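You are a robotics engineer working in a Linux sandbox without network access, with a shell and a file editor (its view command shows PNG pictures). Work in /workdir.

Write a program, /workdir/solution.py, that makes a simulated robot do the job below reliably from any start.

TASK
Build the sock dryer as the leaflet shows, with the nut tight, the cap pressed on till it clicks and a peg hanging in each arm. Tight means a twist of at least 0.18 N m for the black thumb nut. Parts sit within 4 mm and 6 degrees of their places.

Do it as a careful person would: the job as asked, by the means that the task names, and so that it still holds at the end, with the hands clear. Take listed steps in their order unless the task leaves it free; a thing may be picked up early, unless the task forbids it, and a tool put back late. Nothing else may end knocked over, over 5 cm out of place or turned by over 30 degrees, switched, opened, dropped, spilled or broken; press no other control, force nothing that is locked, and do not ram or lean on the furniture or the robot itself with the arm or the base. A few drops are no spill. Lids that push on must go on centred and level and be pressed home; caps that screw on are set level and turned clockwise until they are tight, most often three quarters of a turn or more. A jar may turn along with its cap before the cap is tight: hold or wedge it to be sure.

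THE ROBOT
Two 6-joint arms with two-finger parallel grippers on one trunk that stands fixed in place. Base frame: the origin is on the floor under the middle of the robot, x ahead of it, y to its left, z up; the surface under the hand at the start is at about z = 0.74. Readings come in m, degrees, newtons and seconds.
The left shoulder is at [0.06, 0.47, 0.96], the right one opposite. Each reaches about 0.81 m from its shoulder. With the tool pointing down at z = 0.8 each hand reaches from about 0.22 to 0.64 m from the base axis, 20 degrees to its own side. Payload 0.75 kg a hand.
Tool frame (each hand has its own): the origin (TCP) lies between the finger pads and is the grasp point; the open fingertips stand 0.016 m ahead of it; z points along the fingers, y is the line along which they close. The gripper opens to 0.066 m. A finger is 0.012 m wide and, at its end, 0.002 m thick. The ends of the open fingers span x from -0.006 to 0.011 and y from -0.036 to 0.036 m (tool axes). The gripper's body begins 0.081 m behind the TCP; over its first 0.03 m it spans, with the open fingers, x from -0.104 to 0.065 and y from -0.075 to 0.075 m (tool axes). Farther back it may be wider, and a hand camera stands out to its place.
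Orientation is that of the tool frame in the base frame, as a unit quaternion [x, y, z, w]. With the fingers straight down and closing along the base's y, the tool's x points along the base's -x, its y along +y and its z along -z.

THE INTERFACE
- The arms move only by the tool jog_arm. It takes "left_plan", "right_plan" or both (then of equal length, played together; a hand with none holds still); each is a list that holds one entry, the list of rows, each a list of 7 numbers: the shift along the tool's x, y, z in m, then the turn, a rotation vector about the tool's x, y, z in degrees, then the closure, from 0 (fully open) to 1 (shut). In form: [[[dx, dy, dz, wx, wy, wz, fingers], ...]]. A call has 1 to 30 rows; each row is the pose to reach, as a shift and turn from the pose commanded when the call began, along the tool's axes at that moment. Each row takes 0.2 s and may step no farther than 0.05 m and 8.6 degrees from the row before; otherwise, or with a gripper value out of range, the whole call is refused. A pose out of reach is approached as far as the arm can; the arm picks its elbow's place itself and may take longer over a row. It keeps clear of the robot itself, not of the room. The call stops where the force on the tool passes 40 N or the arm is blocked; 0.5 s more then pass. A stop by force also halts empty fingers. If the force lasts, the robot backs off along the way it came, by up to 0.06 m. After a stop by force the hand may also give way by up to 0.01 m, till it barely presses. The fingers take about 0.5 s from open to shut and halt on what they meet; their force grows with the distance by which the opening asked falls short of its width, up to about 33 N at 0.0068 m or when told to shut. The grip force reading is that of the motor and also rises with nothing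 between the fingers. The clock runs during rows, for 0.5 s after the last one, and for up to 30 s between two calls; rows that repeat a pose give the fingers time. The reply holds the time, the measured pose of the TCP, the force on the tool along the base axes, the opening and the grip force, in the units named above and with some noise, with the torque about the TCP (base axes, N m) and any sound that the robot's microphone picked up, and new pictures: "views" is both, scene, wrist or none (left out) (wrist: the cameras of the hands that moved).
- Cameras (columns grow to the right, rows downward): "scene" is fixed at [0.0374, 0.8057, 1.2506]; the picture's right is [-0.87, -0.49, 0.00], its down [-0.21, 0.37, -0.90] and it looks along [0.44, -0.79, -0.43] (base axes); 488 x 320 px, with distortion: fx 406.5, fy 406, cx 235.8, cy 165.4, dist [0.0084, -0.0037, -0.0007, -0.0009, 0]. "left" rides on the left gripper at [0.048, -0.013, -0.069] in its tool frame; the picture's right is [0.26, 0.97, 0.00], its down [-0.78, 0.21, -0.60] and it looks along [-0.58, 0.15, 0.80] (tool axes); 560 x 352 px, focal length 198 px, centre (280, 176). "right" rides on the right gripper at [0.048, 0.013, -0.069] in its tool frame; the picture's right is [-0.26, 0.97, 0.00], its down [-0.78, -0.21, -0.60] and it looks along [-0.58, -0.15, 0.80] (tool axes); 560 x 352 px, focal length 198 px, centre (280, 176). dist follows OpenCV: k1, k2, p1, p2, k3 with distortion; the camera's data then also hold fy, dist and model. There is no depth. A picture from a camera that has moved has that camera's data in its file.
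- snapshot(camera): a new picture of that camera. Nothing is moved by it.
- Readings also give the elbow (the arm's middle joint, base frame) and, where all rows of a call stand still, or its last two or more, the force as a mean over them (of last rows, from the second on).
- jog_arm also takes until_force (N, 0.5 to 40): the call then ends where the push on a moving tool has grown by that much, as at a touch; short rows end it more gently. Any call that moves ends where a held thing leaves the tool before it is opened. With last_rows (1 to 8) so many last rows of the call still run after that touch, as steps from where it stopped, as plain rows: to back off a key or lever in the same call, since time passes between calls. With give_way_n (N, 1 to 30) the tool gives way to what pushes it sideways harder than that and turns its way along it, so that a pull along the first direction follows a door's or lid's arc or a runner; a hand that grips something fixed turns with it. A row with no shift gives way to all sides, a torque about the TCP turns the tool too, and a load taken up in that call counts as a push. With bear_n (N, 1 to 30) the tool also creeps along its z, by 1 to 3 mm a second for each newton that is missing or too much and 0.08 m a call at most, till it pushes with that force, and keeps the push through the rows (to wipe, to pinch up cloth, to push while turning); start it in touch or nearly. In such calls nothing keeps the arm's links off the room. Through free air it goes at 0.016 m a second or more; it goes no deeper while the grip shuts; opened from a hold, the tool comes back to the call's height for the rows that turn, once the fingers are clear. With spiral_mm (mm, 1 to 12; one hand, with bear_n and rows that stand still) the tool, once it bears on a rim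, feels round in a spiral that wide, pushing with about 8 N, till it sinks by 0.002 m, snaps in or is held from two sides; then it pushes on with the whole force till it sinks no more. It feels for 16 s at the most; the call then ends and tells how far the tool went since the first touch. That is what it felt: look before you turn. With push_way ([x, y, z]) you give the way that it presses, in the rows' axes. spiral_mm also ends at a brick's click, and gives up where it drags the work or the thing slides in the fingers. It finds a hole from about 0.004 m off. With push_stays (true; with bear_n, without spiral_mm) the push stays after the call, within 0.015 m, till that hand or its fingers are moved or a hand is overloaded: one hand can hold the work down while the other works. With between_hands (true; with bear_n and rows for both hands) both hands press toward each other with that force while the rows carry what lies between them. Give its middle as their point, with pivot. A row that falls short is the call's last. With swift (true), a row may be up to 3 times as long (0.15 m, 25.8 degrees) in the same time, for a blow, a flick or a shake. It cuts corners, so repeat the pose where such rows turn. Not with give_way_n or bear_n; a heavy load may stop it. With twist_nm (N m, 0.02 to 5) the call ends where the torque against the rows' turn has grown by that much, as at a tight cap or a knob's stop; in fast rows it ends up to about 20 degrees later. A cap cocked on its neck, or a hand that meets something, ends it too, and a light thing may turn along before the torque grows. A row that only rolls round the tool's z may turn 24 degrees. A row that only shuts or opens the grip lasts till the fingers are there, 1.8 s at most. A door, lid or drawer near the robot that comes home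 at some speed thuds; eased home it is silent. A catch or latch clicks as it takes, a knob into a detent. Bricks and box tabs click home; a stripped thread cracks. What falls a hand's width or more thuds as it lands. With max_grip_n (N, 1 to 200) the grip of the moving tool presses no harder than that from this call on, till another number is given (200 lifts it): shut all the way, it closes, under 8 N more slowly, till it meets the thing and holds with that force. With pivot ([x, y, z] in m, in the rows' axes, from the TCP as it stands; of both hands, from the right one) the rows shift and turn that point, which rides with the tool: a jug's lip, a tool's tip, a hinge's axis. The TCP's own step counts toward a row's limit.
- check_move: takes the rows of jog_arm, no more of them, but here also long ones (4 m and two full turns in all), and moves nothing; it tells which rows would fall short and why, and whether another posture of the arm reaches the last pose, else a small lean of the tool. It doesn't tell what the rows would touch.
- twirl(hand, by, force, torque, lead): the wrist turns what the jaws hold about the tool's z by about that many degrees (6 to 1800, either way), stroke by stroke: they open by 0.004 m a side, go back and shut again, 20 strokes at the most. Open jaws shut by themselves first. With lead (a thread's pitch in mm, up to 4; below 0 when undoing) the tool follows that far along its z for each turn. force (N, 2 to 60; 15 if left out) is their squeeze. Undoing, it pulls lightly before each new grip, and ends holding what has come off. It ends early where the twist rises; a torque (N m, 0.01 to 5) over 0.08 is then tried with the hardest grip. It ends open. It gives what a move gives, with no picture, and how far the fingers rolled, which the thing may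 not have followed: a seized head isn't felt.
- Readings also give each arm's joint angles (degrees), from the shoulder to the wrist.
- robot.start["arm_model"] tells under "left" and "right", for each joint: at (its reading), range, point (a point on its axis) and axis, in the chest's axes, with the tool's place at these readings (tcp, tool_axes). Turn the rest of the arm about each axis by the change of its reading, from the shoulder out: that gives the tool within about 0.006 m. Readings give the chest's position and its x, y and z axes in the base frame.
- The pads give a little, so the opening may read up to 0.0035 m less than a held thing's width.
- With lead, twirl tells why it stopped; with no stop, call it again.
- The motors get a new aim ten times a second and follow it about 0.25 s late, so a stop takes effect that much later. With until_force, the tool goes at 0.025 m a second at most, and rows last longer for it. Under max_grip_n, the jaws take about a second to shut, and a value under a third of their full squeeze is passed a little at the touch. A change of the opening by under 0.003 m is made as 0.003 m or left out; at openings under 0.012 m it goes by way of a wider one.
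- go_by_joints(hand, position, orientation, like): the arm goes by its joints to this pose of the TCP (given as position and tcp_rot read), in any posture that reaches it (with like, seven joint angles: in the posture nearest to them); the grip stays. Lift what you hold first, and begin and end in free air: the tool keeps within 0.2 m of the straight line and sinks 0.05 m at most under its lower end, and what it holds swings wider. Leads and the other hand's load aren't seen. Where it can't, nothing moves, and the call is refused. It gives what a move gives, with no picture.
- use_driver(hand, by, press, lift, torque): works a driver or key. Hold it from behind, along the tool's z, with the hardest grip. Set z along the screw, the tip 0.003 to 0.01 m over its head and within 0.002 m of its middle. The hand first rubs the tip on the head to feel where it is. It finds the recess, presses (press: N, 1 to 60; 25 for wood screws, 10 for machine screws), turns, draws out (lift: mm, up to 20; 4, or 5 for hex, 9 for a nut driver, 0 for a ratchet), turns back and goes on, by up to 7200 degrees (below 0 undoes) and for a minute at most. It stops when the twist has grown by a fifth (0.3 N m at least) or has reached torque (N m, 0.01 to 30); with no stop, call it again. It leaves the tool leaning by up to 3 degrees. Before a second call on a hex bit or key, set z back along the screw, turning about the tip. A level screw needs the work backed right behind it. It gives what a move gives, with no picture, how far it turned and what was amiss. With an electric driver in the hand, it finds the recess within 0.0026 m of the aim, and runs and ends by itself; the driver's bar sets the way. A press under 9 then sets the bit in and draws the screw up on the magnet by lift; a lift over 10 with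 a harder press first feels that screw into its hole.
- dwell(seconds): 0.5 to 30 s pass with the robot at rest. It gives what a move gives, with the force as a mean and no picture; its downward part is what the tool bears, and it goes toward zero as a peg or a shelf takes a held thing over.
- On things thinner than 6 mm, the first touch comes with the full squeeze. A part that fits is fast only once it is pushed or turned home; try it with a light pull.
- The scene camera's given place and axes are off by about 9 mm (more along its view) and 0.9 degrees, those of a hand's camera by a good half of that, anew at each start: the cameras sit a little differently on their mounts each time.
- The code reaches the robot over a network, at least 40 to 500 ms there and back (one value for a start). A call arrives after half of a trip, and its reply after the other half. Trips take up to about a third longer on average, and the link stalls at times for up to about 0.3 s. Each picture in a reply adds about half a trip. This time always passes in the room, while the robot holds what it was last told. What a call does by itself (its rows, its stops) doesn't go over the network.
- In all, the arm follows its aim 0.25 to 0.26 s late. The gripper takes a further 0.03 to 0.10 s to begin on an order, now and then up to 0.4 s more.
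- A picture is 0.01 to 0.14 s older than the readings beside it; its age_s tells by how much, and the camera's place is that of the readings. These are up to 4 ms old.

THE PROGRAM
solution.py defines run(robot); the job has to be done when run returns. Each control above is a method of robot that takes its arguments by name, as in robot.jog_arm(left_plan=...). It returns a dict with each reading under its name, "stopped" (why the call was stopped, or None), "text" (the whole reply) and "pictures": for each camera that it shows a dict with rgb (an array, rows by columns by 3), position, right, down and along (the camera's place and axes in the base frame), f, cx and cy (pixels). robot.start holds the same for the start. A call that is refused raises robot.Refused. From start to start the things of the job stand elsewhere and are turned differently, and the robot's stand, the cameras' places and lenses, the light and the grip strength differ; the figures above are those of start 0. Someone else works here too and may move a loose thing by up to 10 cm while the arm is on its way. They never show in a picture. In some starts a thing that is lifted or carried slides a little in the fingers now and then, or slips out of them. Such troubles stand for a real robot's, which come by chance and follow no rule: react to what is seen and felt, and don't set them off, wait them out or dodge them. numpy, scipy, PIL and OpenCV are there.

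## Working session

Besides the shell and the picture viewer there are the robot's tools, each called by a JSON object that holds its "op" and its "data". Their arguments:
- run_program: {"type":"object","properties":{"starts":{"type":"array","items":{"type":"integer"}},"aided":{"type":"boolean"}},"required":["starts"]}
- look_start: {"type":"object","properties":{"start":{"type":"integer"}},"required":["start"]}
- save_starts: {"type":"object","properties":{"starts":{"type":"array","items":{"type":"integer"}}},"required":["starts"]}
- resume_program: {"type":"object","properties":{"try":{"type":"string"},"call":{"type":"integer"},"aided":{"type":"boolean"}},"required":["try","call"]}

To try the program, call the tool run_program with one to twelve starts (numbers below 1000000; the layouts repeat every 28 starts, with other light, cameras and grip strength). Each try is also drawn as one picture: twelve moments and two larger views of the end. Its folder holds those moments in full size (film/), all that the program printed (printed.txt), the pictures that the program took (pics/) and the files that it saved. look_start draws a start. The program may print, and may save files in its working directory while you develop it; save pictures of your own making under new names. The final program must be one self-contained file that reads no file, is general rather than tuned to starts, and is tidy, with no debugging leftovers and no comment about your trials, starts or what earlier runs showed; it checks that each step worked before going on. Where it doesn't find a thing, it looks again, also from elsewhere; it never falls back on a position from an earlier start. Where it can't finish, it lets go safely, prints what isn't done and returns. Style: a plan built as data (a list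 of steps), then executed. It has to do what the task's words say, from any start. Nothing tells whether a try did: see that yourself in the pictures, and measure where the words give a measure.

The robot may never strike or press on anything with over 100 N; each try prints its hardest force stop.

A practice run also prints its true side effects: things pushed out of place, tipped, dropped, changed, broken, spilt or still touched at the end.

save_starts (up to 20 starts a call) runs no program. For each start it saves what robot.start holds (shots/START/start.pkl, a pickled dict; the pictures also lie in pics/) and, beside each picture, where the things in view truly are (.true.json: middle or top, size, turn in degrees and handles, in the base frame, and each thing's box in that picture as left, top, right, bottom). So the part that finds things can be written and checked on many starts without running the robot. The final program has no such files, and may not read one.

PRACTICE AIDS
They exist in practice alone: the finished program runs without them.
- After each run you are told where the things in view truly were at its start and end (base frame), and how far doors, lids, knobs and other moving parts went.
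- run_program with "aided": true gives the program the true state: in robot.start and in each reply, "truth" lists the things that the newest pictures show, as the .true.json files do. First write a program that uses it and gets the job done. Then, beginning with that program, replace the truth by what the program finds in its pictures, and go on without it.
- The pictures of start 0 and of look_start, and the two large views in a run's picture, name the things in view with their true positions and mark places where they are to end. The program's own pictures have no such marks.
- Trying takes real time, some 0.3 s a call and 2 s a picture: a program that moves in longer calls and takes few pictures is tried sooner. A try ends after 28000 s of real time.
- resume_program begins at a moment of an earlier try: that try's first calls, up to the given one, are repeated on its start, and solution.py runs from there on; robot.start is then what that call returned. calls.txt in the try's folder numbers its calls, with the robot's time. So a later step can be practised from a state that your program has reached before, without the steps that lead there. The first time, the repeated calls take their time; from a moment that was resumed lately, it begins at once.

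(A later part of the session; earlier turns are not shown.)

```bash
cd /workdir; cat src/f_search.py src/h_work.py
```

```text
# ---------------------------------------------------------------- finding parts

VOXEL = 0.002
ROUND = turn(2, np.arange(0, 360, 10) * DEG)
RANDOM = np.random.default_rng(0)
DEMANDS = (0.74, 0.74, 0.74, 0.64, 0.56)
LOOSE = np.r_[np.full(3, 0.003), np.full(3, 8 * DEG)]
# How parts may lie, as turns about their own x and y, and which poses look nearly alike.
LIES = dict(arm=[(0, 0), (0, 10), (180, 0), (90, -5), (-90, -5), (90, -11), (-90, -11)], sleeve=[(0, 0), (90, 0)], disc=[(0, 0)],
            dish=[(0, 0), (0, 0), (108, 0), (146, 0), (180, 0)], hub=[(0, 0), (0, 0), (90, 0), (180, 0)],
            nut=[(0, 0), (37, 0), (180, 0)], cap=[(0, 0), (90, 0), (180, 0)], peg=[(0, 0), (81, 0), (81, 0), (180, 0)])
TWINS = dict(arm=at(z=0.0096) @ turn(0, np.array([90, 180, 270]) * DEG) @ at(z=-0.0096),
             hub=np.r_[turn(2, np.array([15, 30, 45]) * DEG), turn(0, np.pi) @ turn(2, np.array([0, 15, 30, 45]) * DEG)],
             nut=at(z=0.0062) @ turn(0, [np.pi]), cap=turn(0, [np.pi]), peg=turn(2, [np.pi / 2]))


def ground(points):
    """The height of table, board, rails or base under points given in the board's frame."""
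    x, y = points[..., 0], points[..., 1]
    rails = (abs(abs(x - 0.0421) - 0.026) < 0.004) & (abs(y - 0.29) < 0.135)
    return np.select([rails, np.hypot(x, y) < 0.04, np.hypot(x, y) < BASE_RADIUS, over_board(x, y) > 0], [0.7696, 0.7736, BASE_TOP, BOARD], TABLE)


class Volume:
    """How much each place over a stretch of the table has a colour in all the pictures that show it."""

    def __init__(self, pictures, colour, layout, low, high):
        self.layout, self.low, self.count = layout, low, ((high - low) / VOXEL).astype(int)
        total, weight = np.zeros(self.count[::-1], np.float32), np.full(self.count[::-1], 0.25, np.float32)
        x, y = np.meshgrid(*[low[k] + VOXEL * np.arange(self.count[k]) for k in (0, 1)])
        for picture in pictures:
            camera = inv(layout) @ picture.T
            K = np.array([[picture.f, 0, picture.centre[0]], [0, picture.f, picture.centre[1]], [0, 0, 1]]) @ inv(camera)[:3]
            near = 0.04 / ((x - camera[0, 3]) ** 2 + (y - camera[1, 3]) ** 2 + (BOARD - camera[2, 3]) ** 2)
            near = (near * (K[2, 0] * x + K[2, 1] * y + K[2, 2] * BOARD + K[2, 3] > 0.03)).astype(np.float32)
            layers = np.dstack([picture.colour(colour) * picture.view, picture.view])
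            for k in range(self.count[2]):
                plane = np.c_[K[:, :2] * VOXEL, K @ [*low[:2], low[2] + k * VOXEL, 1]]
                seen = cv2.warpPerspective(layers, plane, self.count[:2], flags=cv2.WARP_INVERSE_MAP | cv2.INTER_LINEAR)
                total[k] += seen[..., 0] * near
                weight[k] += seen[..., 1] * near
        total /= weight
        total *= (x < LEAFLET[0]) | (y > LEAFLET[1])
        self.values = total.T

    def cells(self, points):
        return tuple(np.moveaxis(np.clip((points - self.low) / VOXEL + 0.5, 0, self.count - 1).astype(np.int32), -1, 0))

    def erase(self, thing, fading=0.8):
        for shift in np.array(grid(*[[-0.002, 0, 0.002]] * 3)).T:
            self.values[self.cells(carry(inv(self.layout), thing.points()) + shift)] *= fading

    def guesses(self, kind, count):
        """Poses at which a part rests on the ground, lies within the colour and has none around it."""
        shape = SHAPES[kind]
        share = 1 + 3 * abs(shape.skin[:, 5]) * (kind == 'sleeve')
        skin = RANDOM.choice(shape.skin, min(80, len(share)), replace=False, p=share / share.sum())
        core, halo = skin[:, :3] - 0.001 * skin[:, 3:], skin[:, :3] + 0.006 * skin[:, 3:]
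        halo = halo[depth_in(shape.solids, halo).max(1) < -0.004]
        feet = np.r_[RANDOM.permutation(shape.corners)[:40], skin[:30, :3]]

        def gap(T):
            points = carry(T, feet)
            return (points[..., 2] - ground(points)).min(-1)

        def merit(T):
            if len(T) > 1000:
                return np.concatenate([merit(some) for some in np.array_split(T, 12)])
            lit = 0.15 + np.maximum(T[..., 2, :3] @ skin[:, 3:].T, 0)
            return np.average(self.values[self.cells(carry(T, core))], -1, lit) - 0.7 * self.values[self.cells(carry(T, halo))].mean(-1)

        coarse = self.values[::2, ::2, 4:]
        salient = np.maximum(coarse - 0.8 * uniform_filter(coarse, (23, 23, 1)), 0) ** 3
        spots = np.unravel_index(np.searchsorted(np.cumsum(salient, dtype=float), RANDOM.random(12000) * salient.sum(dtype=float)), salient.shape)
        lies = RANDOM.choice(LIES[kind], 12000) * DEG
        T = turn(2, RANDOM.uniform(0, 2 * np.pi, 12000)) @ turn(1, lies[:, 1]) @ turn(0, lies[:, 0])
        T[:, :3, 3] = self.low + VOXEL * np.transpose(spots) * [2, 2, 1] - (T[:, :3, :3] @ RANDOM.choice(core, 12000)[..., None])[..., 0]
        T[:, 2, 3] -= gap(T)
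        marks = core[:6] if kind == 'arm' else np.zeros((1, 3))
        for keep, size in zip((300, 300, 200, 200, 100, 100, 60, 60, 60, 60), np.geomspace(1, 0.25, 10)):
            T = T[distinct(T, merit(T), marks, keep, 0.006)]
            steps = RANDOM.normal(size=(len(T), 16, 6)) * LOOSE * size * (np.arange(16) > 0)[:, None]
            steps[..., 3:5] *= RANDOM.random((len(T), 16, 1)) < 0.5
            T = T[:, None] @ pose(steps)
            T = T[np.arange(len(T)), (merit(T) - 15 * np.maximum(abs(gap(T)) - 0.002, 0)).argmax(1)]
        T = T[distinct(T, merit(T), marks, count, 0.012)]
        return self.layout @ T[merit(T) > max(0.08, 0.4 * merit(T).max())]


def distinct(poses, merits, marks, count, gap):
    """The best poses that differ by a gap at the marks."""
    order = np.argsort(-merits)[:3000]
    places, kept = carry(poses[order], marks), []
    while len(order) and len(kept) < count:
        kept.append(order[0])
        others = norm(places - places[0]).mean(1) > gap
        order, places = order[others], places[others]
    return kept


def best_views(pictures, thing, count):
    """The pictures that show a thing largest."""
    points = carry(thing.T, thing.shape.corners[::3])
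    size = [(picture.lookup(picture.view, uv) * (depth > 0)).mean() / norm(picture.place - thing.place)
            for picture in pictures for uv, depth in [picture.project(points)]]
    return [pictures[i] for i in np.argsort(size)[::-1][:count] if size[i] > 1]


def likeness(thing, pictures, blinds):
    """The share of a thing's upper faces that shows in its colour."""
    skin, found = thing.skin(), []
    for picture in pictures:
        facing = (skin[:, 5] > 0.5) & ((skin[:, 3:] * unit(picture.place - skin[:, :3])).sum(1) > 0.2)
        points = skin[facing, :3][picture.shows(skin[facing, :3], [thing, *blinds])]
        found += list(picture.lookup(picture.colour(thing.shape.colour), picture.project(points)[0]))
    return np.sum(found) / (len(found) + 3)


def refine(thing, pictures, blinds, rounds=((3, 2, 1.5), (1.5, 1, 1))):
    """Fits a thing's edges to the pictures and rates how well it is seen."""
    for widths in rounds:
        found = fit(pictures, [thing], {thing: widths[0] * LOOSE}, widths, None, blinds=blinds, evenly=False)
    doubt = dict(hub=0.05, dish=0.05, nut=0.04, cap=0.04).get(thing.kind, 0) * (thing.T[2, 2] < -0.5)
    thing.rating = rate(found[thing]) * ramp(likeness(thing, pictures, blinds), -0.2, 0.7) - doubt
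    return thing


def best_twin(thing, pictures, blinds):
    """The best fit among the poses that look like a thing's; a small part may lie any way."""
    while thing.rating > 0.3:
        twins = list(thing.T @ TWINS.get(thing.kind, [EYE]))
        if thing.kind in ('cap', 'nut', 'sleeve') and thing.rating < 0.78:
            twins += [at(*thing.place) @ spin @ turn(0, roll * DEG) for roll, _ in LIES[thing.kind] for spin in ROUND[::3 if roll % 180 else 36]]
        best = max((refine(Thing(thing.kind, twin), pictures, blinds) for twin in twins), key=lambda twin: twin.rating)
        if best.rating < thing.rating + 0.015:
            break
        thing = best
    return thing


def strays(play, twins=()):
    """Ways in which a thing may have moved: not at all, into a pose that looks alike, and by more and more times its play."""
    moves = pose(RANDOM.normal(size=(64, 6)) @ play.T * np.linspace(0.5, 6, 64)[:, None])
    if len(twins):
        moves[3::4] = moves[:16] @ RANDOM.choice(twins, 16)
    return np.array([EYE, *twins, *moves])


def pin(part, pictures, things, play, moves):
    """Fits a part, with the things that ride on it, after each of some moves. The farther it ends, the more it must explain."""
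    group, start, fits = [part] + [thing for thing in things if part in thing.chain()[1:]], part.local, []
    free = {part: play} | {picture: 1.5 * CAMERA_PLAY for picture in pictures if picture is part.base and len(pictures) > 2}
    for move in moves:
        part.home = start @ move
        for body in free:
            body.local = body.home
        for widths in ((4, 3, 2), (1.5, 1.5, 1)):
            counts = fit(pictures, group, free, widths, None, blinds=[thing for thing in things if thing not in group]).values()
        moved = six(inv(start) @ part.local)
        doubt = 0.05 * min(norm(np.linalg.solve(play, moved)), 6) + 0.2 * (part.base in pictures and norm(moved[3:]) > 1)
        fits.append((sum(counts) @ [1, -0.5] - doubt, rate(*counts), part.home, [body.local for body in free]))
        _, part.rating, part.home, poses = max(fits, key=lambda fit: fit[0])
        if len(fits) >= 4 and part.rating > 0.78:
            break
    for body, local in zip(free, poses):
        body.local = local


def search(kind, pictures, volume, known, count):
    """Up to so many parts of a kind that the pictures show besides the known things."""
    found, rated, demands = [], [], list(DEMANDS)
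    while len(found) < count and demands:
        demand = demands.pop(0)
        for T in [*volume.guesses(kind, 3 + 2 * (count - len(found))), *volume.layout @ RACK[:6 * (kind == 'peg' and not rated)]]:
            views = best_views(pictures, Thing(kind, T), 5)
            rated.append(best_twin(refine(Thing(kind, T), views, known + found), views, known + found))
            if rated[-1].rating < 0.5:
                volume.erase(rated[-1], 0.98)
        rated = [thing for thing in rated if thing.rating > min(DEMANDS) and (inv(volume.layout) @ thing.T)[0, 3] > TABLE_EDGE + 0.008]
        for thing in sorted(rated, key=lambda thing: -thing.rating):
            overlap = max((depth_in(other.solids(), thing.points()).max(1) > -0.002).mean() for other in known + found if other.kind != 'board')
            if thing.rating > demand and overlap < 0.25 and len(found) < count:
                found.append(thing)
                volume.erase(thing)
                demands = list(DEMANDS)
    return found


# ---------------------------------------------------------------- the workplace

COUNTS = dict(dish=1, hub=1, disc=1, arm=6, sleeve=2, nut=1, cap=1, peg=6)
HOME = (0.30, 0.35, 1.06, 0, 0, 0)
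# Poses to look from, for the left hand: place, heading, tilt and roll. The right hand mirrors them.
OVERVIEWS = [(0.33, 0.27, 1.06, 0, 0, 0), (0.40, 0.16, 1.06, -40, 10, 0), (0.42, 0.36, 1.06, -80, 25, 0),
             (0.50, 0.25, 1.06, -20, 20, -150), (0.42, 0.2, 1.06, 60, 10, 0)]
# Places on and round the board to look at from near by.
PATCHES = [(-0.13, 0.22), (-0.13, 0.42), (0.02, 0.45), (0.03, 0.3), (0.15, 0.35), (0.15, 0.2), (0.02, 0.17), (-0.05, 0.33),
           (-0.12, -0.12), (-0.13, -0.35), (0.0, -0.38), (0.13, -0.38), (0.13, -0.2), (0.0, -0.18)]
OUTSKIRTS = [(-0.15, 0.05), (0.13, 0.05), (0.22, 0.25), (0.2, 0.48), (0.0, 0.55), (-0.17, 0.52),
             (-0.17, -0.5), (0.0, -0.52), (0.15, -0.48), (0.12, -0.06), (-0.15, -0.05)]
STAND_PLAY = np.diag([0.0015, 0.0015, 1e-4, 1e-3, 1e-3, 1.5 * DEG])
BOARD_PLAY = np.diag([0.0007, 0.0007, 1e-5, 1e-5, 1e-5, 0.07 * DEG])
# How loosely parts sit: the point where they bear, millimetres and degrees.
SLACK = dict.fromkeys(COUNTS, (EYE, (0.3, 0.3, 0.8), (0.7, 0.7, 1))) | dict(
    hub=(EYE, (0.3, 0.3, 0.7), (0.5, 0.5, 2)), arm=(at(TENON, 0, -0.003), (0.4, 0.4, 0.7), (3, 2, 2)), peg=(at(z=0.018), (1, 1, 1), (3, 3, 20)))


def keep_outs():
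    """Walls before the leaflet and before the things at the table's end, in the board's frame."""
    y, z = grid(np.arange(-0.6, LEAFLET[1], 0.012), np.arange(0, 0.26, 0.012))
    x, h = grid(np.arange(-0.22, 0.5, 0.012), np.arange(0, 0.16, 0.012))
    return np.r_[np.c_[LEAFLET[0] + 0.25 * z + 0.2 * np.maximum(y + 0.15, 0), y, TABLE + z], np.c_[x, 0.62 + 0.2 * h, TABLE + h]]


def trunk():
    """The front and the top of the platform that the robot's arms stand on, and their feet."""
    y, way = grid(np.arange(-0.6, 0.601, 0.015), np.arange(-0.105, 0.1, 0.015))
    feet = [ring(0.07, z, 24, 0.06, side) for z in np.arange(0.86, 1.01, 0.015) for side in (-0.47, 0.47)]
    return np.concatenate([np.c_[0.155 - np.maximum(way, 0), y, 0.845 + np.minimum(way, 0)], *feet])


def resting_play(part):
    return spread(part, at(*part.place), (3, 3, 0.7), (1.2, 1.2, 5))


def gripped_play(arm):
    return spread(arm.held, arm.T @ at(*PAD), (2.5, 0.8, 2.5), (1.5, 5, 1.5))


def seated_play(part):
    bearing, millimetres, degrees = SLACK[part.kind]
    return spread(part, part.T @ bearing, millimetres, degrees)


class Workplace:
    """What is known of the table, and the means to look at it and to get about."""

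    def __init__(self, robot):
        self.robot = robot
        self.arms = left, right = Arm(robot, 'left'), Arm(robot, 'right')
        left.other, right.other = right, left
        self.board = self.stand = self.vanished = None
        self.loose, self.placed = [], {}

    @property
    def layout(self):
        return self.board.T

    def things(self):
        return [self.board, self.stand, *self.placed.values(), *self.loose]

    def missing(self, kind):
        return COUNTS[kind] - sum(thing.kind == kind for thing in self.things() + [arm.held for arm in self.arms if arm.held])

    def space(self, arm=None, brushed=()):
        """The obstacles; for an arm that moves now, the other arm is one too. Things that may be brushed count as a little smaller."""
        points = [thing.points(0.003 * (thing in brushed)) for thing in self.things()] + [carry(self.layout, keep_outs()), trunk()]
        return Space(self.layout, points + ([arm.other.points(arm.other.q)] if arm else []))

    def travel(self, arm, q):
        if q is None:
            raise Setback(f'the {arm.side} arm has no place to go')
        way = self.space(arm).route(arm, q) if self.stand else [q]
        arm.drift, arm.way_out, arm.trail, arm.bias = EYE, None, [arm.q, *way], np.clip(arm.bias, -0.4 * DEG, 0.4 * DEG)
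        arm.go(way)
        if not arm.anchored:
            arm.command = None

    def travel_near(self, arm, q, tool):
        """Goes to a tool pose from which a straight way leads to a posture."""
        self.travel(arm, arm.line(q, [tool])[-1])

    def posture(self, arm, x, y, z, heading, tilt, roll):
        q, cost = ease(arm, tool_at(at(x, y * arm.way, z), heading * arm.way, tilt, roll * arm.way))
        return q if cost < np.inf else None

    def go_home(self, arm):
        home = self.posture(arm, *HOME)
        if abs(arm.q - home).max() > 8 * DEG:
            self.travel(arm, home)

    def park(self, arm):
        """Takes an arm out of the way; where it is hemmed in, the other one goes first."""
        try:
            self.go_home(arm)
        except Blocked:
            self.go_home(arm.other)
            self.go_home(arm)

    def open_up(self, arm):
        """Opens an empty hand as wide as there is room for, to clear its camera's view."""
        if not arm.held and arm.width < OPEN - 0.003 and self.space(arm).hand_gap(arm.T, OPEN) > 0.004:
            arm.fingers(OPEN)

    def snap(self, *arms):
        arms[0].call('dwell', seconds=0.5)
        return [Picture(arm, self.robot.snapshot(camera=arm.side)['pictures'][arm.side]) for arm in arms]

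    def view(self, arm, spot, distance, elevation, across=(), obstacles=()):
        """Moves a hand to where its camera sees a spot. Tells whether there is such a place."""
        blinds = self.things() + hand_at(arm.other.T, arm.other.width)
        q = viewpoint(self.space(arm).plus(*obstacles), arm, spot, blinds, distance, elevation, across)
        if q is not None:
            self.travel(arm, q)
            self.open_up(arm)
        return q is not None

    def tour(self, spots):
        """Pictures of places on the board, each from another side than the one before."""
        pictures = []
        for spot in carry(self.layout, np.array([(x, y, 0.77) for x, y in spots])):
            arm = self.arms[int(spot[1] < self.layout[1, 3])]
            self.park(arm.other)
            if self.view(arm, spot, 0.19, 70, [unit(picture.place - spot) for picture in pictures[-1:]]):
                pictures += self.snap(arm)
        return pictures

    def sight(self, pictures, part=None, play=None, moves=None):
        """Fits new pictures to the known things, and board and dryer to the pictures; then a part, which may have made some moves."""
        holding = [picture for picture in pictures if picture.arm.held]
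        for picture in holding:
            picture.arm.held.ride(picture)
        self.board.home, self.stand.home = self.board.local, self.stand.local
        marks = [thing for thing in self.things() if thing is not part]
        free = {self.board: BOARD_PLAY, self.stand: STAND_PLAY} | {thing: seated_play(thing) for thing in self.placed.values() if thing is not part}
        found = fit(pictures, marks, free, (4, 3, 2, 1.5, 1), 2 * CAMERA_PLAY, blinds=[part] * bool(part))
        for body, least in ((self.board, 0.52), (self.stand, 0.45)):
            counts = [found[thing] for thing in marks if (self.stand in thing.chain()) == (body is self.stand)]
            if rate(*counts) < least and sum(counts)[1] > 1.5:
                self.find_again(body, pictures)
                found = fit(pictures, marks, free, (3, 2, 1.5, 1), 2 * CAMERA_PLAY, blinds=[part] * bool(part))
        if part:
            for picture in holding:
                picture.home = picture.local
            pin(part, pictures, marks, play, strays(play, TWINS.get(part.kind, ())) if moves is None else moves)
            marks, free[part] = [*marks, part], play
        for thing, counts in fit(pictures, marks, free, (1.5, 1, 1)).items():
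            thing.rating = rate(counts)
        calibrate(pictures)
        for picture in pictures:
            if abs(picture.arm.q - picture.q).max() < 0.5 * DEG:
                picture.arm.drift = picture.T @ inv(picture.arm.camera(picture.q)) @ picture.arm.drift
        for picture in holding:
            picture.arm.held.ride(picture.arm)

    def find_again(self, body, pictures):
        """Looks for board or stand round its last known pose; it is taken to have moved only if it fits much better there."""
        for thing in [*pictures, body, *self.placed.values()]:
            thing.local = thing.home
        before, play = body.local, 2 * STAND_PLAY if body is self.stand else 4 * BOARD_PLAY
        moves = strays(play / 1.5)
        if body is self.stand:
            rims = np.r_[ring(BASE_RADIUS - 0.006, BASE_TOP), ring(BASE_RADIUS + 0.012, BOARD)]
            darkest = best_on_wood(pictures, body.T @ at(*grid(*[np.arange(-0.11, 0.111, 0.004)] * 2)), rims, np.repeat([-1, 1], 36))
            moves = np.r_[moves, inv(body.T) @ darkest @ moves[:24]]
        pin(body, pictures, self.things(), play, moves[:1])
        rating, body.local = body.rating, before
        pin(body, pictures, self.things(), play, moves)
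        body.local = body.home = body.local if body.rating > rating + 0.15 else before

    def recentre(self):
        """Moves board and arms together, so that the shoulders come to lie where the drawing has them."""
        left, right = bases = [arm.shoulder @ pose(arm.errors[:6]) for arm in self.arms]
        back = at(SHOULDER[0]) @ turn(2, np.arctan2(*(left - right)[:2, 3])) @ at(*-(left + right)[:2, 3] / 2)
        self.board.local = back @ self.board.local
        for arm, base in zip(self.arms, bases):
            arm.errors[:6] = six(inv(arm.shoulder) @ back @ base)

    def survey(self):
        """Finds the board, calibrates both arms on it and finds the parts."""
        pictures, self.stand = [], None
        for arm in self.arms:
            arm.go([arm.q - [0, 2 * max(0.01, 1.06 - arm.place[2]), 0, 0, 0, 0]])
        for arm in self.arms:
            self.park(arm.other)
            for view in OVERVIEWS:
                if (q := self.posture(arm, *view)) is not None:
                    self.travel(arm, q)
                    pictures += self.snap(arm)
        self.board = Thing('board', find_board(pictures))
        align(pictures, self.layout, 40)
        self.recentre()
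        self.stand, self.loose = Thing('mast', EYE, self.board), [Thing('peg', slot, self.board) for slot in RACK]
        pictures += self.tour(PATCHES)
        align(pictures, self.layout, 7)
        for _ in range(2):
            self.gather(pictures, COUNTS)
            fit(pictures, self.things(), {thing: LOOSE for thing in self.loose}, (1.5, 1, 1), 2 * CAMERA_PLAY)
            for picture in pictures:
                picture.arm.sightings.clear()
                fit([picture], self.things(), widths=(1, 1), play=3 * CAMERA_PLAY)
            calibrate(pictures)

    def gather(self, pictures, kinds):
        """Searches the pictures for the parts that are missing."""
        for picture in pictures:
            picture.view = picture.clear(self.things())
        for kind in filter(self.missing, kinds):
            volume = Volume(pictures, SHAPES[kind].colour, self.layout, np.array([-0.26, -0.62, TABLE - 0.002]), np.array([0.32, 0.6, 0.81]))
            for thing in self.things()[1:]:
                volume.erase(thing)
            self.loose += [part.ride(self.board) for part in search(kind, pictures, volume, self.things(), self.missing(kind))]

    def look_for(self, kind):
        """Looks for missing parts: round the place where one vanished, then, if none is at hand, all over."""
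        tours, pictures = [PATCHES, OUTSKIRTS], []
        if self.vanished:
            tours.insert(0, carry(inv(self.layout), self.vanished.place + ring(0.05, 0, 4))[:, :2])
        for spots in tours:
            if spots is tours[0] and self.vanished or not any(part.kind == kind for part in self.loose):
                new = self.tour(spots)
                for picture in new:
                    self.sight([picture])
                pictures += new
                self.gather(pictures, [kind])
        self.vanished = None
```

```bash
cd /workdir; cat src/g_plan.py
```

```text
# ---------------------------------------------------------------- planning

EITHER_WAY = np.r_[ROUND, ROUND @ turn(0, np.pi)]
SYMMETRY = dict(dish=ROUND, sleeve=EITHER_WAY, hub=ROUND[::6], arm=ROUND[:1], disc=EITHER_WAY, nut=ROUND, cap=ROUND, peg=ROUND[::18])
HANDOVER_COST, STOPOVER_COST = 3, 20
PICK_LIFT, RELEASE_ROOM, RING_WIDTH = 0.06, 0.009, 0.0264
ALOFT = at(z=2)
JOINT_SPREAD = np.array([0.6, 0.5, 0.7, 1, 1, 1])
Pick = namedtuple('Pick', 'part arm q aim grasp width opening')


def tool_at(place, heading, tilt, roll):
    """The tool with its pads at a place, tilted from straight down towards a heading (degrees)."""
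    return place @ turn(2, heading * DEG) @ turn(1, -tilt * DEG) @ DOWN @ turn(2, roll * DEG) @ at(*-PAD)


def opening(width, room=0.016):
    return np.minimum(width + room, OPEN)


def backed(tool, distance=0.05):
    """The tool drawn back from a grasp, along its fingers and a little upwards."""
    return tool @ at(*distance * unit(np.array([0.3 * tool[2, 0], 0, -1])))


@cache
def grasps(kind):
    """The ways to hold a part: the tool's pose in the part's frame, the width held, and a cost."""
    def family(width, cost, xs, zs, headings, tilts, frame=EYE):
        x, z, heading, tilt, roll = grid(xs, zs, headings, tilts, [0, 180])
        return tool_at(at(x, 0, z) @ frame, heading, tilt, roll), np.full(len(x), width), cost(x, z, abs(tilt)) + 0 * x

    upper, every = np.arange(0, 91, 10), np.arange(0, 181, 10)
    if kind == 'arm':
        sets = [family(0.0092, lambda x, z, tilt: 12 * (x + 0.04) + tilt / 150, [-0.04, -0.02, 0, 0.015], [0.01], [0], np.arange(-165, 181, 15)),
                family(RING_WIDTH, lambda x, z, tilt: 2, [RING], [0.012], [135, 155, 180, 205, 225], np.arange(15, 76, 15)),
                *[family(0.0129, lambda x, z, tilt: 10 * (x + 0.04) + 100 * rise + tilt / 150, xs, [0.0096], [0], np.arange(-60, 61, 15),
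                         turn(0, side * DEG) @ at(z=rise)) for side in (90, -90) for xs, rise in (([-0.025, -0.005, 0.015], 0), ([RING], 0.009))]]
    elif kind == 'peg':
        sets = [family(0.022, lambda x, z, tilt: tilt / 200, [0], [0.027], np.arange(0, 180, 30), np.arange(0, 106, 15)),
                family(0.0132, lambda x, z, tilt: 0.5, [0], [0.0095], [0, 90], np.arange(75, 136, 15)),
                family(0.0072, lambda x, z, tilt: 0.5, [0], [0.001], [0], np.arange(60, 136, 15))]
    else:
        width, middle, heights, headings, tilts = dict(
            dish=(0.0254, 0.008, [0.008, 0.014], [0], every), sleeve=(0.026, 0, [-0.01, 0, 0.008, 0.014], [0], upper),
            hub=(0.058, 0, [0, 0.006], [0, 15, 30, 45], every), disc=(0.0542, 0, [0.0015, 0.003, 0.0045], [0], upper),
            nut=(0.0312, 0.003, [0.003, 0.005], [0], every), cap=(0.017, -0.002, [-0.002, 0.001], [0], every))[kind]
        sets = [family(width, lambda x, z, tilt: abs(z - middle) / np.ptp(SHAPES[kind].corners[:, 2]) * 2 + tilt / 200, [0], heights, headings, tilts)]
    tools, widths, costs = map(np.concatenate, zip(*sets))
    part = Space(EYE, [Thing(kind, ALOFT).points()])
    clear = [part.hand_gap(ALOFT @ tool, width + 0.006) > 0.001 and part.hand_gap(ALOFT @ tool @ at(z=-0.015), opening(width)) > 0.002
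             for tool, width in zip(tools, widths)]
    return tools[clear], widths[clear], costs[clear]


def cheapest(bounds, price, patience=10 ** 6):
    """The cheapest choice, given what each costs at least and a function that gives a choice's cost and result."""
    best = np.inf, None
    for index in zip(*np.unravel_index(np.argsort(bounds, axis=None)[:patience], np.shape(bounds))):
        if not bounds[index] < best[0] - 0.1:
            break
        best = min(best, price(*index), key=lambda choice: choice[0])
    return best


def shortest(lengths):
    """The shortest way from the first node of a graph to the second, or None."""
    before, way = dijkstra(lengths, indices=1, return_predecessors=True)[1], [0]
    while way[-1] >= 0 and way[-1] != 1:
        way.append(before[way[-1]])
    return way if way[-1] == 1 else None


def ease(arm, tools):
    """The better posture for each tool pose, and how awkward it is; the arm's whim varies that, so that a failed choice isn't repeated."""
    q = np.nan_to_num(arm.postures(tools))
    margin = (np.minimum(q - LOW, HIGH - q) * [1, 4, 1, 1, 1, 1]).min(-1)
    cost = (2 * ramp(q[..., 2], 55 * DEG, 22 * DEG) ** 2 + 2 * ramp(abs(q[..., 4]), 28 * DEG, 8 * DEG) + ramp(margin, 25 * DEG, 5 * DEG)
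            + 0.1 * abs(q[..., 3]) + 0.03 * abs(q[..., 5]) + np.sin(4 * q + arm.whim[0]) @ arm.whim[1])
    over_table = (tools[..., 2, :3] @ PALM.corners.T).min(-1) + tools[..., 2, 3] > TABLE
    cost = np.where((margin > 5 * DEG) & (q[..., 2] > 22 * DEG) & (abs(q[..., 4]) > 8 * DEG) & over_table, cost, np.inf)
    return np.where((cost[0] <= cost[1])[..., None], q[0], q[1]), cost.min(0)


class Space:
    """Obstacles as points over the table."""

    def __init__(self, layout, points):
        self.layout, self.to_board, self.points = layout, inv(layout), np.concatenate(points).astype(np.float32)
        self.tall = self.points[self.points[:, 2] > 0.8][::3]

    def plus(self, *points):
        return Space(self.layout, [self.points, *points])

    def without(self, thing):
        return Space(self.layout, [self.points[depth_in(thing.solids(), self.points).max(1) < -0.001]])

    def hand_gap(self, tool, width, load=None):
        """How far a hand, and a part that rides on it, stay from the obstacles. The fingertips may graze the table."""
        local = carry(inv(tool).astype(np.float32), self.points)
        local = local[(abs(local - np.float32([-0.01, 0, -0.07])) < np.float32([0.14, 0.14, 0.2])).all(1)]
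        gaps = [PALM.distance(local) - 0.003, FINGER.distance(np.c_[local[:, 0], abs(local[:, 1]) - width / 2, local[:, 2]])]
        tips = FINGER.corners + [0, width / 2, -0.003]
        corners = [tips, tips * [1, -1, 1], PALM.corners * 1.03]
        if load:
            gaps.append(load.shape.distance(carry(inv(load.local), local)))
            corners.append(carry(load.local, load.shape.corners))
        corners = carry(self.to_board @ tool, np.concatenate(corners))
        return min(*gaps, (corners[:, 2] - np.where(over_board(*corners.T[:2]) > -0.004, BOARD, TABLE)).min())

    def gap(self, arm, path, width, load=None, enough=0.0):
        """The least gap of hand and forearm along a path; ends early under enough."""
        least = ROOM
        for _, fore, tool in zip(*arm.frames(np.atleast_2d(path))):
            local = carry(inv(fore), self.tall)
            local[:, 0] -= np.clip(local[:, 0], 0, FOREARM)
            least = min(least, self.hand_gap(tool, width, load), norm(local).min(initial=1) - 0.05)
            if least < enough:
                break
        return least

    def stroke(self, arm, q, tools, width):
        """What it costs to take the tool from a posture through some poses (inf: it can't be done)."""
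        line = [arm.tool(q)]
        if self.hand_gap(line[0], width) < 0.001:
            return np.inf
        for T in tools:
            line += list(blend(line[-1], T, int(apart(line[-1], T)[0] / 0.015) + 1))
        costs = ease(arm, np.array(line))[1]
        if costs.max() == np.inf or (path := arm.trace(line, q)) is None:
            return np.inf
        gap = self.gap(arm, path, width, enough=0.001)
        return costs.max() - costs[0] + 1.5 * ramp(gap, 0.007, 0.001) ** 2 if gap >= 0.001 else np.inf

    def stopovers(self, arm, q):
        """Postures by which an arm may get away from a tight one: back, away from the mast, towards the shoulder, and up."""
        tool, stops = arm.tool(q), [q]
        ways = [backed(tool, 1)[:3, 3] - tool[:3, 3]] + [unit(way * [1, 1, 0]) for way in (tool[:3, 3] - self.layout[:3, 3], arm.shoulder[:3, 3] - tool[:3, 3])]
        for way, distance in product(ways, (0.07, 0.15)):
            if (path := arm.trace(blend(tool, at(*way * distance) @ tool, 6), q)) is not None:
                stops.append(path[-1])
        return stops[1:] + [stop - [0, lift * DEG, 0, 0, 0, 0] for stop, lift in [(q, 8), *product(stops, [20])]]

    def route(self, arm, goal):
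        """Postures that lead the arm to a goal, with its load over the table and as much room round it as can be had."""
        ends = [self.gap(arm, q, arm.width, arm.held, -1) - 0.002 for q in (arm.q, goal)]
        limits = (max(0.2, self.layout[0, 3] - 0.2), self.layout[0, 3] + 0.08) if arm.held else (0.2, 1)
        front, back = min(limits[0], arm.place[0], arm.tool(goal)[0, 3]) - 0.01, max(limits[1], arm.place[0], arm.tool(goal)[0, 3]) + 0.02

        @cache
        def free(a, b, room):
            path = arm.between([stops[a], stops[b]], 0.015)
            tools = arm.tool(path)
            near = [ends[k] + 0.25 * np.maximum(apart(tools, arm.tool(stops[k]))[0] - 0.03, 0) for k in (0, 1)]
            needs = np.minimum(np.minimum(*near), room)
            return (front < tools[:, 0, 3].min() and tools[:, 0, 3].max() < back
                    and all(self.gap(arm, path[i], arm.width, arm.held) >= needs[i] for i in RANDOM.permutation(len(path))))

        stops, seeds = [arm.q, goal], [arm.q, goal, *arm.trail, *self.stopovers(arm, arm.q), *self.stopovers(arm, goal)]
        samples = seeds[2:] + [arm.q + (goal - arm.q) * RANDOM.random() + RANDOM.normal(size=6) * spread * JOINT_SPREAD - [0, 0.2, 0, 0, 0, 0]
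                               for spread in np.linspace(0.1, 0.7, 70)]
        for room in (0.02, 0.012, 0.007):
            stops += [q for q in np.clip(samples, LOW + [0.1, 0.1, 0.4, 0.1, 0.1, 0.1], HIGH - 0.02)
                      if front < arm.tool(q)[0, 3] < back and self.gap(arm, q, arm.width, arm.held) > min(room, min(ends) + 0.008)]
            lengths = norm((np.array(stops)[:, None] - stops) * [1, 1, 1, 0.4, 0.4, 0.2]) + 0.1
            while (way := shortest(lengths)):
                blocked = next((pair for pair in zip(way, way[1:]) if not free(*sorted(pair), room)), None)
                if not blocked:
                    return [stops[i] for i in way[1:]]
                lengths[blocked] = lengths[blocked[::-1]] = np.inf
            samples = RANDOM.choice(seeds, 50) + RANDOM.normal(size=(50, 6)) * 0.2 * JOINT_SPREAD
        raise Blocked(f'no free way for the {arm.side} arm')


class Reach:
    """For each grasp (rows), the best of some tool poses (columns) for an arm to come to, open at and rise from."""

    def __init__(self, space, arm, tools, extra_costs, openings, lift, can_shut=lambda k, tool, width: True):
        self.space, self.arm, self.tools, self.lift, self.can_shut = space, arm, tools, lift, can_shut
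        self.q, costs = ease(arm, tools)
        self.costs, self.openings = costs + extra_costs, np.broadcast_to(openings, costs.shape)
        self.bounds = self.costs.min(1)
        self.best = cache(lambda k: cheapest(self.costs[k], lambda s: self.price(k, s)))

    def price(self, k, s):
        q, tool = self.q[k, s], self.tools[k, s]
        cost = self.costs[k, s] + self.space.stroke(self.arm, q, [backed(tool)], self.openings[k, s])
        if cost == np.inf or not self.can_shut(k, tool, self.openings[k, s]):
            return np.inf, s
        return cost + self.space.stroke(self.arm, q, [at(z=self.lift) @ tool], self.openings[k, s]), s


def hand_points(tool, width):
    return np.concatenate([thing.points()[::2 if thing.kind == 'palm' else 1] for thing in hand_at(tool, width)])


def passing_cost(first, first_width, second, second_width):
    """How well two hands get along on one part (inf: they would touch)."""
    gap = ROOM
    for a, a_width, b, b_width in ((first, first_width, second, second_width), (second, second_width, first, first_width)):
        if gap > 0.003:
            space = Space(EYE, [hand_points(ALOFT @ a, a_width)])
            gap = min(gap, *[space.hand_gap(ALOFT @ b @ at(z=-back), width) for back, width in ((0, b_width), (0, opening(b_width)), (0.025, opening(b_width)))])
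    return HANDOVER_COST + 1.5 * ramp(gap, 0.012, 0.003) + ramp(first[:3, 2] @ second[:3, 2], 0, 0.8) if gap > 0.003 else np.inf


class Chooser:
    """Chooses the hands and grasps that bring a part to its seat, which it enters from some height (lift) above."""

    def __init__(self, space, arms, kind, seat, lift):
        self.space, self.arms, self.kind, self.lift = space, arms, kind, lift
        self.tools, self.widths, self.costs = grasps(kind)
        self.turns = SYMMETRY[kind][::max(1, len(SYMMETRY[kind]) // 12)]
        # A peg may face any way, and be let go a little above its seat.
        variants = np.concatenate([at(z=z) @ ROUND[::2] for z in (0, 0.006, 0.014, 0.02, 0.025)]) if kind == 'peg' else SYMMETRY[kind]
        self.goals, self.goal_costs = seat @ variants, 40 * variants[:, 2, 3]
        self.ends = cache(lambda arm: self.reach_goals(arm, self.tools, self.widths))

    def reach_goals(self, arm, tools, widths):
        return Reach(self.space, arm, self.goals @ tools[:, None], self.goal_costs, opening(widths[:, None], RELEASE_ROOM), self.lift)

    def reach_part(self, space, arm, part, daring):
        """A long part that lies flat may be taken askew: it turns as the fingers shut. Daring picks vary more and leave less room."""
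        lies = self.kind == 'arm' or abs(part.T[2, 2]) < 0.9
        turns, rest = np.arange(len(SYMMETRY[self.kind])), space.without(part)
        index, skew = grid(turns[::3 if lies and len(turns) > 6 else 1], [0, -15, 15, -30, 30] if lies and self.kind != 'hub' else [0])
        sway, lean, room = EYE, 0.0, 0.011 if self.kind == 'peg' else 0.016
        if daring:
            index, skew, room = RANDOM.choice(index, 400), RANDOM.uniform(-55, 55, 400) * skew.any(), RANDOM.uniform(0.007, 0.016, 400)
            sway = about(PAD, pose(RANDOM.uniform([-0.004, 0, -0.004, 0, -0.17, 0], [0.004, 0, 0.001, 0, 0.17, 0], (400, 6))))
            lean = RANDOM.uniform(-15, 15, 400) * (RANDOM.random(400) < 0.7) * (self.kind != 'arm')
        holds = SYMMETRY[self.kind][index] @ self.tools[:, None] @ sway
        tools = about((part.T @ holds @ [*PAD, 1])[..., :3], turn(2, skew * DEG)) @ part.T @ holds @ about(PAD, turn(0, lean * DEG))
        by_ring = (self.widths == RING_WIDTH)[:, None]
        holds = np.where(by_ring[..., None, None], inv(part.T) @ tools, holds)
        costs = np.where(abs(skew) > np.where(by_ring, 15, np.where(abs(tools[..., 2, 1]) < 0.5, 90, 0)), np.inf, abs(skew) / 12 + abs(lean) / 8)
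        return holds, Reach(space, arm, tools, costs, opening(self.widths[:, None], room + 0.0007 * abs(skew)), PICK_LIFT,
                            lambda k, tool, wide: all(rest.hand_gap(tool, width) > 0.001 for width in np.arange(self.widths[k], wide, 0.007)))

    def end(self, arm, k):
        return self.ends(arm).best(k)[0] + self.costs[k]

    @cache
    def least_end(self, arm):
        return cheapest(self.ends(arm).bounds + self.costs, lambda k: (self.end(arm, k), k))[0]

    def onward(self, arm, grasp, width, passes):
        """Cost and choice of the other hand's grasp, for a part to be passed on once or twice."""
        tools = self.turns[None] @ self.tools[:, None]
        facing = HANDOVER_COST + ramp(tools[..., :3, 2] @ grasp[:3, 2], 0, 0.8)
        facing[norm(tools[..., :3, 3] - 0.02 * tools[..., :3, 2] - grasp[:3, 3] + 0.02 * grasp[:3, 2]) < 0.03] = np.inf
        if passes == 1:
            rest, bounds = lambda k, s: self.end(arm.other, k), self.ends(arm.other).bounds + self.costs
        else:
            rest = lambda k, s: self.onward(arm.other, tools[k, s], self.widths[k], 1)[0] + self.costs[k] / 2
            bounds = self.costs / 2 + HANDOVER_COST + self.least_end(arm) + 0.5

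        def price(k, s):
            if passes == 1 and rest(k, s) == np.inf:
                return np.inf, None
            cost = passing_cost(grasp, width, tools[k, s], self.widths[k])
            return cost + (rest(k, s) if cost < np.inf else 0), (tools[k, s], self.widths[k])
        return cheapest(facing + bounds[:, None], price, 12 if passes == 2 else 10 ** 6)

    def from_table(self, space, parts, daring=False):
        """The best pick among some parts, or None. As a last resort a part is picked only to be set down elsewhere."""
        starts = [(part, arm, *self.reach_part(space, arm, part, daring)) for part in parts for arm in self.arms]
        bounds = [[reach.bounds + rest for rest in (self.ends(arm).bounds + self.costs, self.costs / 2 + HANDOVER_COST + self.least_end(arm.other) + 0.5,
                                                    self.costs / 2 + 2 * HANDOVER_COST + self.least_end(arm) + 1, self.costs + STOPOVER_COST)]
                  for _, arm, _, reach in starts]

        def price(i, passes, k):
            part, arm, holds, reach = starts[i]
            cost, s = reach.best(k)
            if cost == np.inf:
                return cost, None
            if passes in (1, 2):
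                cost += self.onward(arm, self.tools[k], self.widths[k], passes)[0] + self.costs[k] / 2
            else:
                cost += self.costs[k] + STOPOVER_COST if passes else self.end(arm, k)
            return cost, Pick(part, arm, reach.q[k, s], inv(part.T) @ reach.tools[k, s], holds[k, s], self.widths[k], reach.openings[k, s])
        return cheapest(np.array(bounds), price)[1]

    def from_hand(self, arm):
        """What to do with a held part: no passes with posture and goal, or some with the next grasp and width; or None."""
        def price(passes):
            if passes:
                cost, choice = self.onward(arm, inv(arm.held.local), arm.grip, passes)
                return cost, (passes, choice)
            reach = self.reach_goals(arm, inv(arm.held.local)[None], np.array([arm.grip]))
            cost, s = reach.best(0)
            return cost, (0, (reach.q[0, s], self.goals[s]))
        return cheapest(np.arange(3) * (HANDOVER_COST + 1.0), price)[1]


def meeting(space, giver, grasp, width):
    """Postures at which one hand offers its part and the other takes it with a grasp, low over the table and with the cameras looking down."""
    count, taker = 8000, giver.other
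    poses = space.layout @ at(*RANDOM.uniform([-0.19, -0.25, 0.84], [0, 0.3, 1.1], (count, 3)).T)
    poses[:, :3, :3] = Rotation.random(count, random_state=RANDOM).as_matrix()
    tools = poses @ inv(giver.held.local), poses @ grasp
    (first, first_cost), (second, second_cost) = ease(giver, tools[0]), ease(taker, tools[1])
    costs = first_cost + second_cost + 4 * poses[:, 2, 3] + (tools[0] @ giver.mount)[:, 2, 2] / 2 + (tools[1] @ taker.mount)[:, 2, 2]

    def price(i):
        cost = costs[i]
        for arm, q, wide in ((giver, first[i], giver.grip), (taker, second[i], width)):
            if min(space.gap(arm, q, OPEN, arm.held), arm.tool(q)[0, 3] - 0.2) < 0.022:
                return np.inf, None
            cost += space.stroke(arm, q, [arm.tool(q) @ at(z=-0.06)], OPEN)
        forearms = [carry(arm.frames(q)[1], np.linspace([0, 0, 0], [FOREARM, 0, 0], 8)) for arm, q in ((giver, first[i]), (taker, second[i]))]
        return cost if norm(forearms[0][:, None] - forearms[1]).min() > 0.16 else np.inf, (first[i], second[i])
    return cheapest(costs, price)[1]


def spare_place(space, arm):
    """A posture at which the hand holds its part just over a free bit of the board, upright and in both hands' reach if it can; or None."""
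    count = 8000
    x, y, heading, tilt, roll = RANDOM.uniform([-0.15, -0.38, 0, 0, 0], [0.08, 0.38, 360, 55, 360], (count, 5)).T
    tools = tool_at(space.layout @ at(x, y), heading, tilt, roll)
    load = carry(arm.held.local, arm.held.shape.corners)
    tips = FINGER.corners + [0, opening(arm.grip) / 2, 0]
    lowest = [(tools[:, 2, :3] @ points.T).min(1) for points in (load, tips, tips * [1, -1, 1], PALM.corners)]
    tools[:, 2, 3] = BOARD + 0.005 - np.min(lowest, 0)
    q, costs = ease(arm, tools)
    costs += 100 * (lowest[0] - np.min(lowest, 0)) - 3 * (tools @ arm.held.local)[:, 2, 2]
    costs += 15 * np.maximum(norm(tools[:, :2, 3] - arm.other.shoulder[:2, 3]) - 0.55, 0)

    def price(i):
        room = norm(space.points[:, :2] - (tools[i] @ arm.held.local)[:2, 3]).min() - norm(arm.held.shape.corners).max()
        if room < 0.02:
            return np.inf, None
        return costs[i] + ramp(room, 0.06, 0.02) + space.stroke(arm, q[i], [at(z=0.05) @ tools[i]], opening(arm.grip)), q[i]
    return cheapest(costs, price)[1]


def viewpoint(space, arm, spot, blinds, distance, elevation, across=()):
    """A posture from which the arm's camera sees a spot well, and what the other hand holds, looking across some directions; or None."""
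    count, load = 6000, [arm.other.held] * bool(arm.other.held)
    heading, rise = RANDOM.uniform(0, 2 * np.pi, count), elevation * DEG + RANDOM.normal(size=count) * 15 * DEG
    away = distance * RANDOM.uniform(0.95, 1.6, count) ** 2
    aim = turn(2, RANDOM.uniform(0, 2 * np.pi, count)) @ turn(1, RANDOM.uniform(-25, 25, count) * DEG) @ turn(0, RANDOM.uniform(-29, -20, count) * DEG)
    cameras = at(*spot) @ turn(2, heading) @ turn(1, -rise - np.pi / 2) @ at(z=-away) @ aim
    q, cost = ease(arm, cameras @ inv(arm.mount))
    cost = 0.5 * cost + 1.5 * away / distance + abs(rise - elevation * DEG) * 1.5 + 0.1 * abs(q - arm.q).sum(1) + 0.5 * cameras[:, 2, 2]
    sight = unit(spot - cameras[:, :3, 3])
    cost += 2 * sum((sight @ way) ** 2 for way in across)
    for part in load:
        x, y, z = np.moveaxis(carry(inv(cameras) @ part.T, part.shape.corners[::3]), -1, 0)
        behind = carry(space.to_board, spot + sight * np.minimum((spot[2] - TABLE) / np.maximum(-sight[:, 2:], 1e-3), 0.5))
        cost += 3 * ((abs(x) > 1.3 * z) | (y < -0.85 * z) | (y > 0.1 * z)).mean(1) + 0.7 * ((behind[:, 0] > LEAFLET[0]) & (behind[:, 1] < 0))

    def price(i):
        if arm.tool(q[i])[0, 3] < 0.2 or space.gap(arm, q[i], OPEN) < 0.02:
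            return np.inf, None
        sights = [(spot + ring(0.008, 0.002, 8), blinds + load)] + [(carry(part.T, part.shape.corners), blinds) for part in load]
        return cost[i] + 4 * sum(hidden(points, cameras[i, :3, 3], things, 0).mean() for points, things in sights), q[i]
    return cheapest(cost, price, 1500)[1]


def swings(space, arm, nut):
    """Cost and choice (headings, tilt, roll) of a clockwise swing of the hand round the nut."""
    start, span, tilt, roll = grid(np.arange(0, 360, 10), [110, 90, 70, 50, 30], np.arange(20, 91, 10), [0, 180])
    headings = start[:, None] - span[:, None] * np.linspace(0, 1, 9)
    tools = tool_at(at(*nut), headings, tilt[:, None], roll[:, None])
    q, costs = ease(arm, tools)
    costs = costs.max(1) + 150 / span + tilt / 50

    def price(i):
        path = arm.trace(tools[i], q[i, 0])
        if path is None or space.gap(arm, path, 0.046) < 0.002:
            return np.inf, None
        return costs[i] + space.stroke(arm, q[i, 0], [backed(tools[i, 0])], 0.046), (path, headings[i], tilt[i], roll[i])
    return cheapest(costs, price)


def bracing(space, arm, stand):
    """Cost and posture for pressing the shut fingers on the rim of the stand's base."""
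    side, heading, tilt, roll = grid(np.arange(0, 360, 15), np.arange(0, 360, 15), np.arange(20, 66, 5), [0, 180])
    tools = tool_at(stand @ turn(2, side * DEG) @ at(0.061, 0, BASE_TOP + 0.014), heading - side, tilt, roll)
    tools[:, :3, 3] -= 0.005 * tools[:, :3, 2]
    q, costs = ease(arm, tools)
    costs += tilt / 40
    return cheapest(costs, lambda i: (costs[i] + space.stroke(arm, q[i], [backed(tools[i])], 0.004), q[i]))
```

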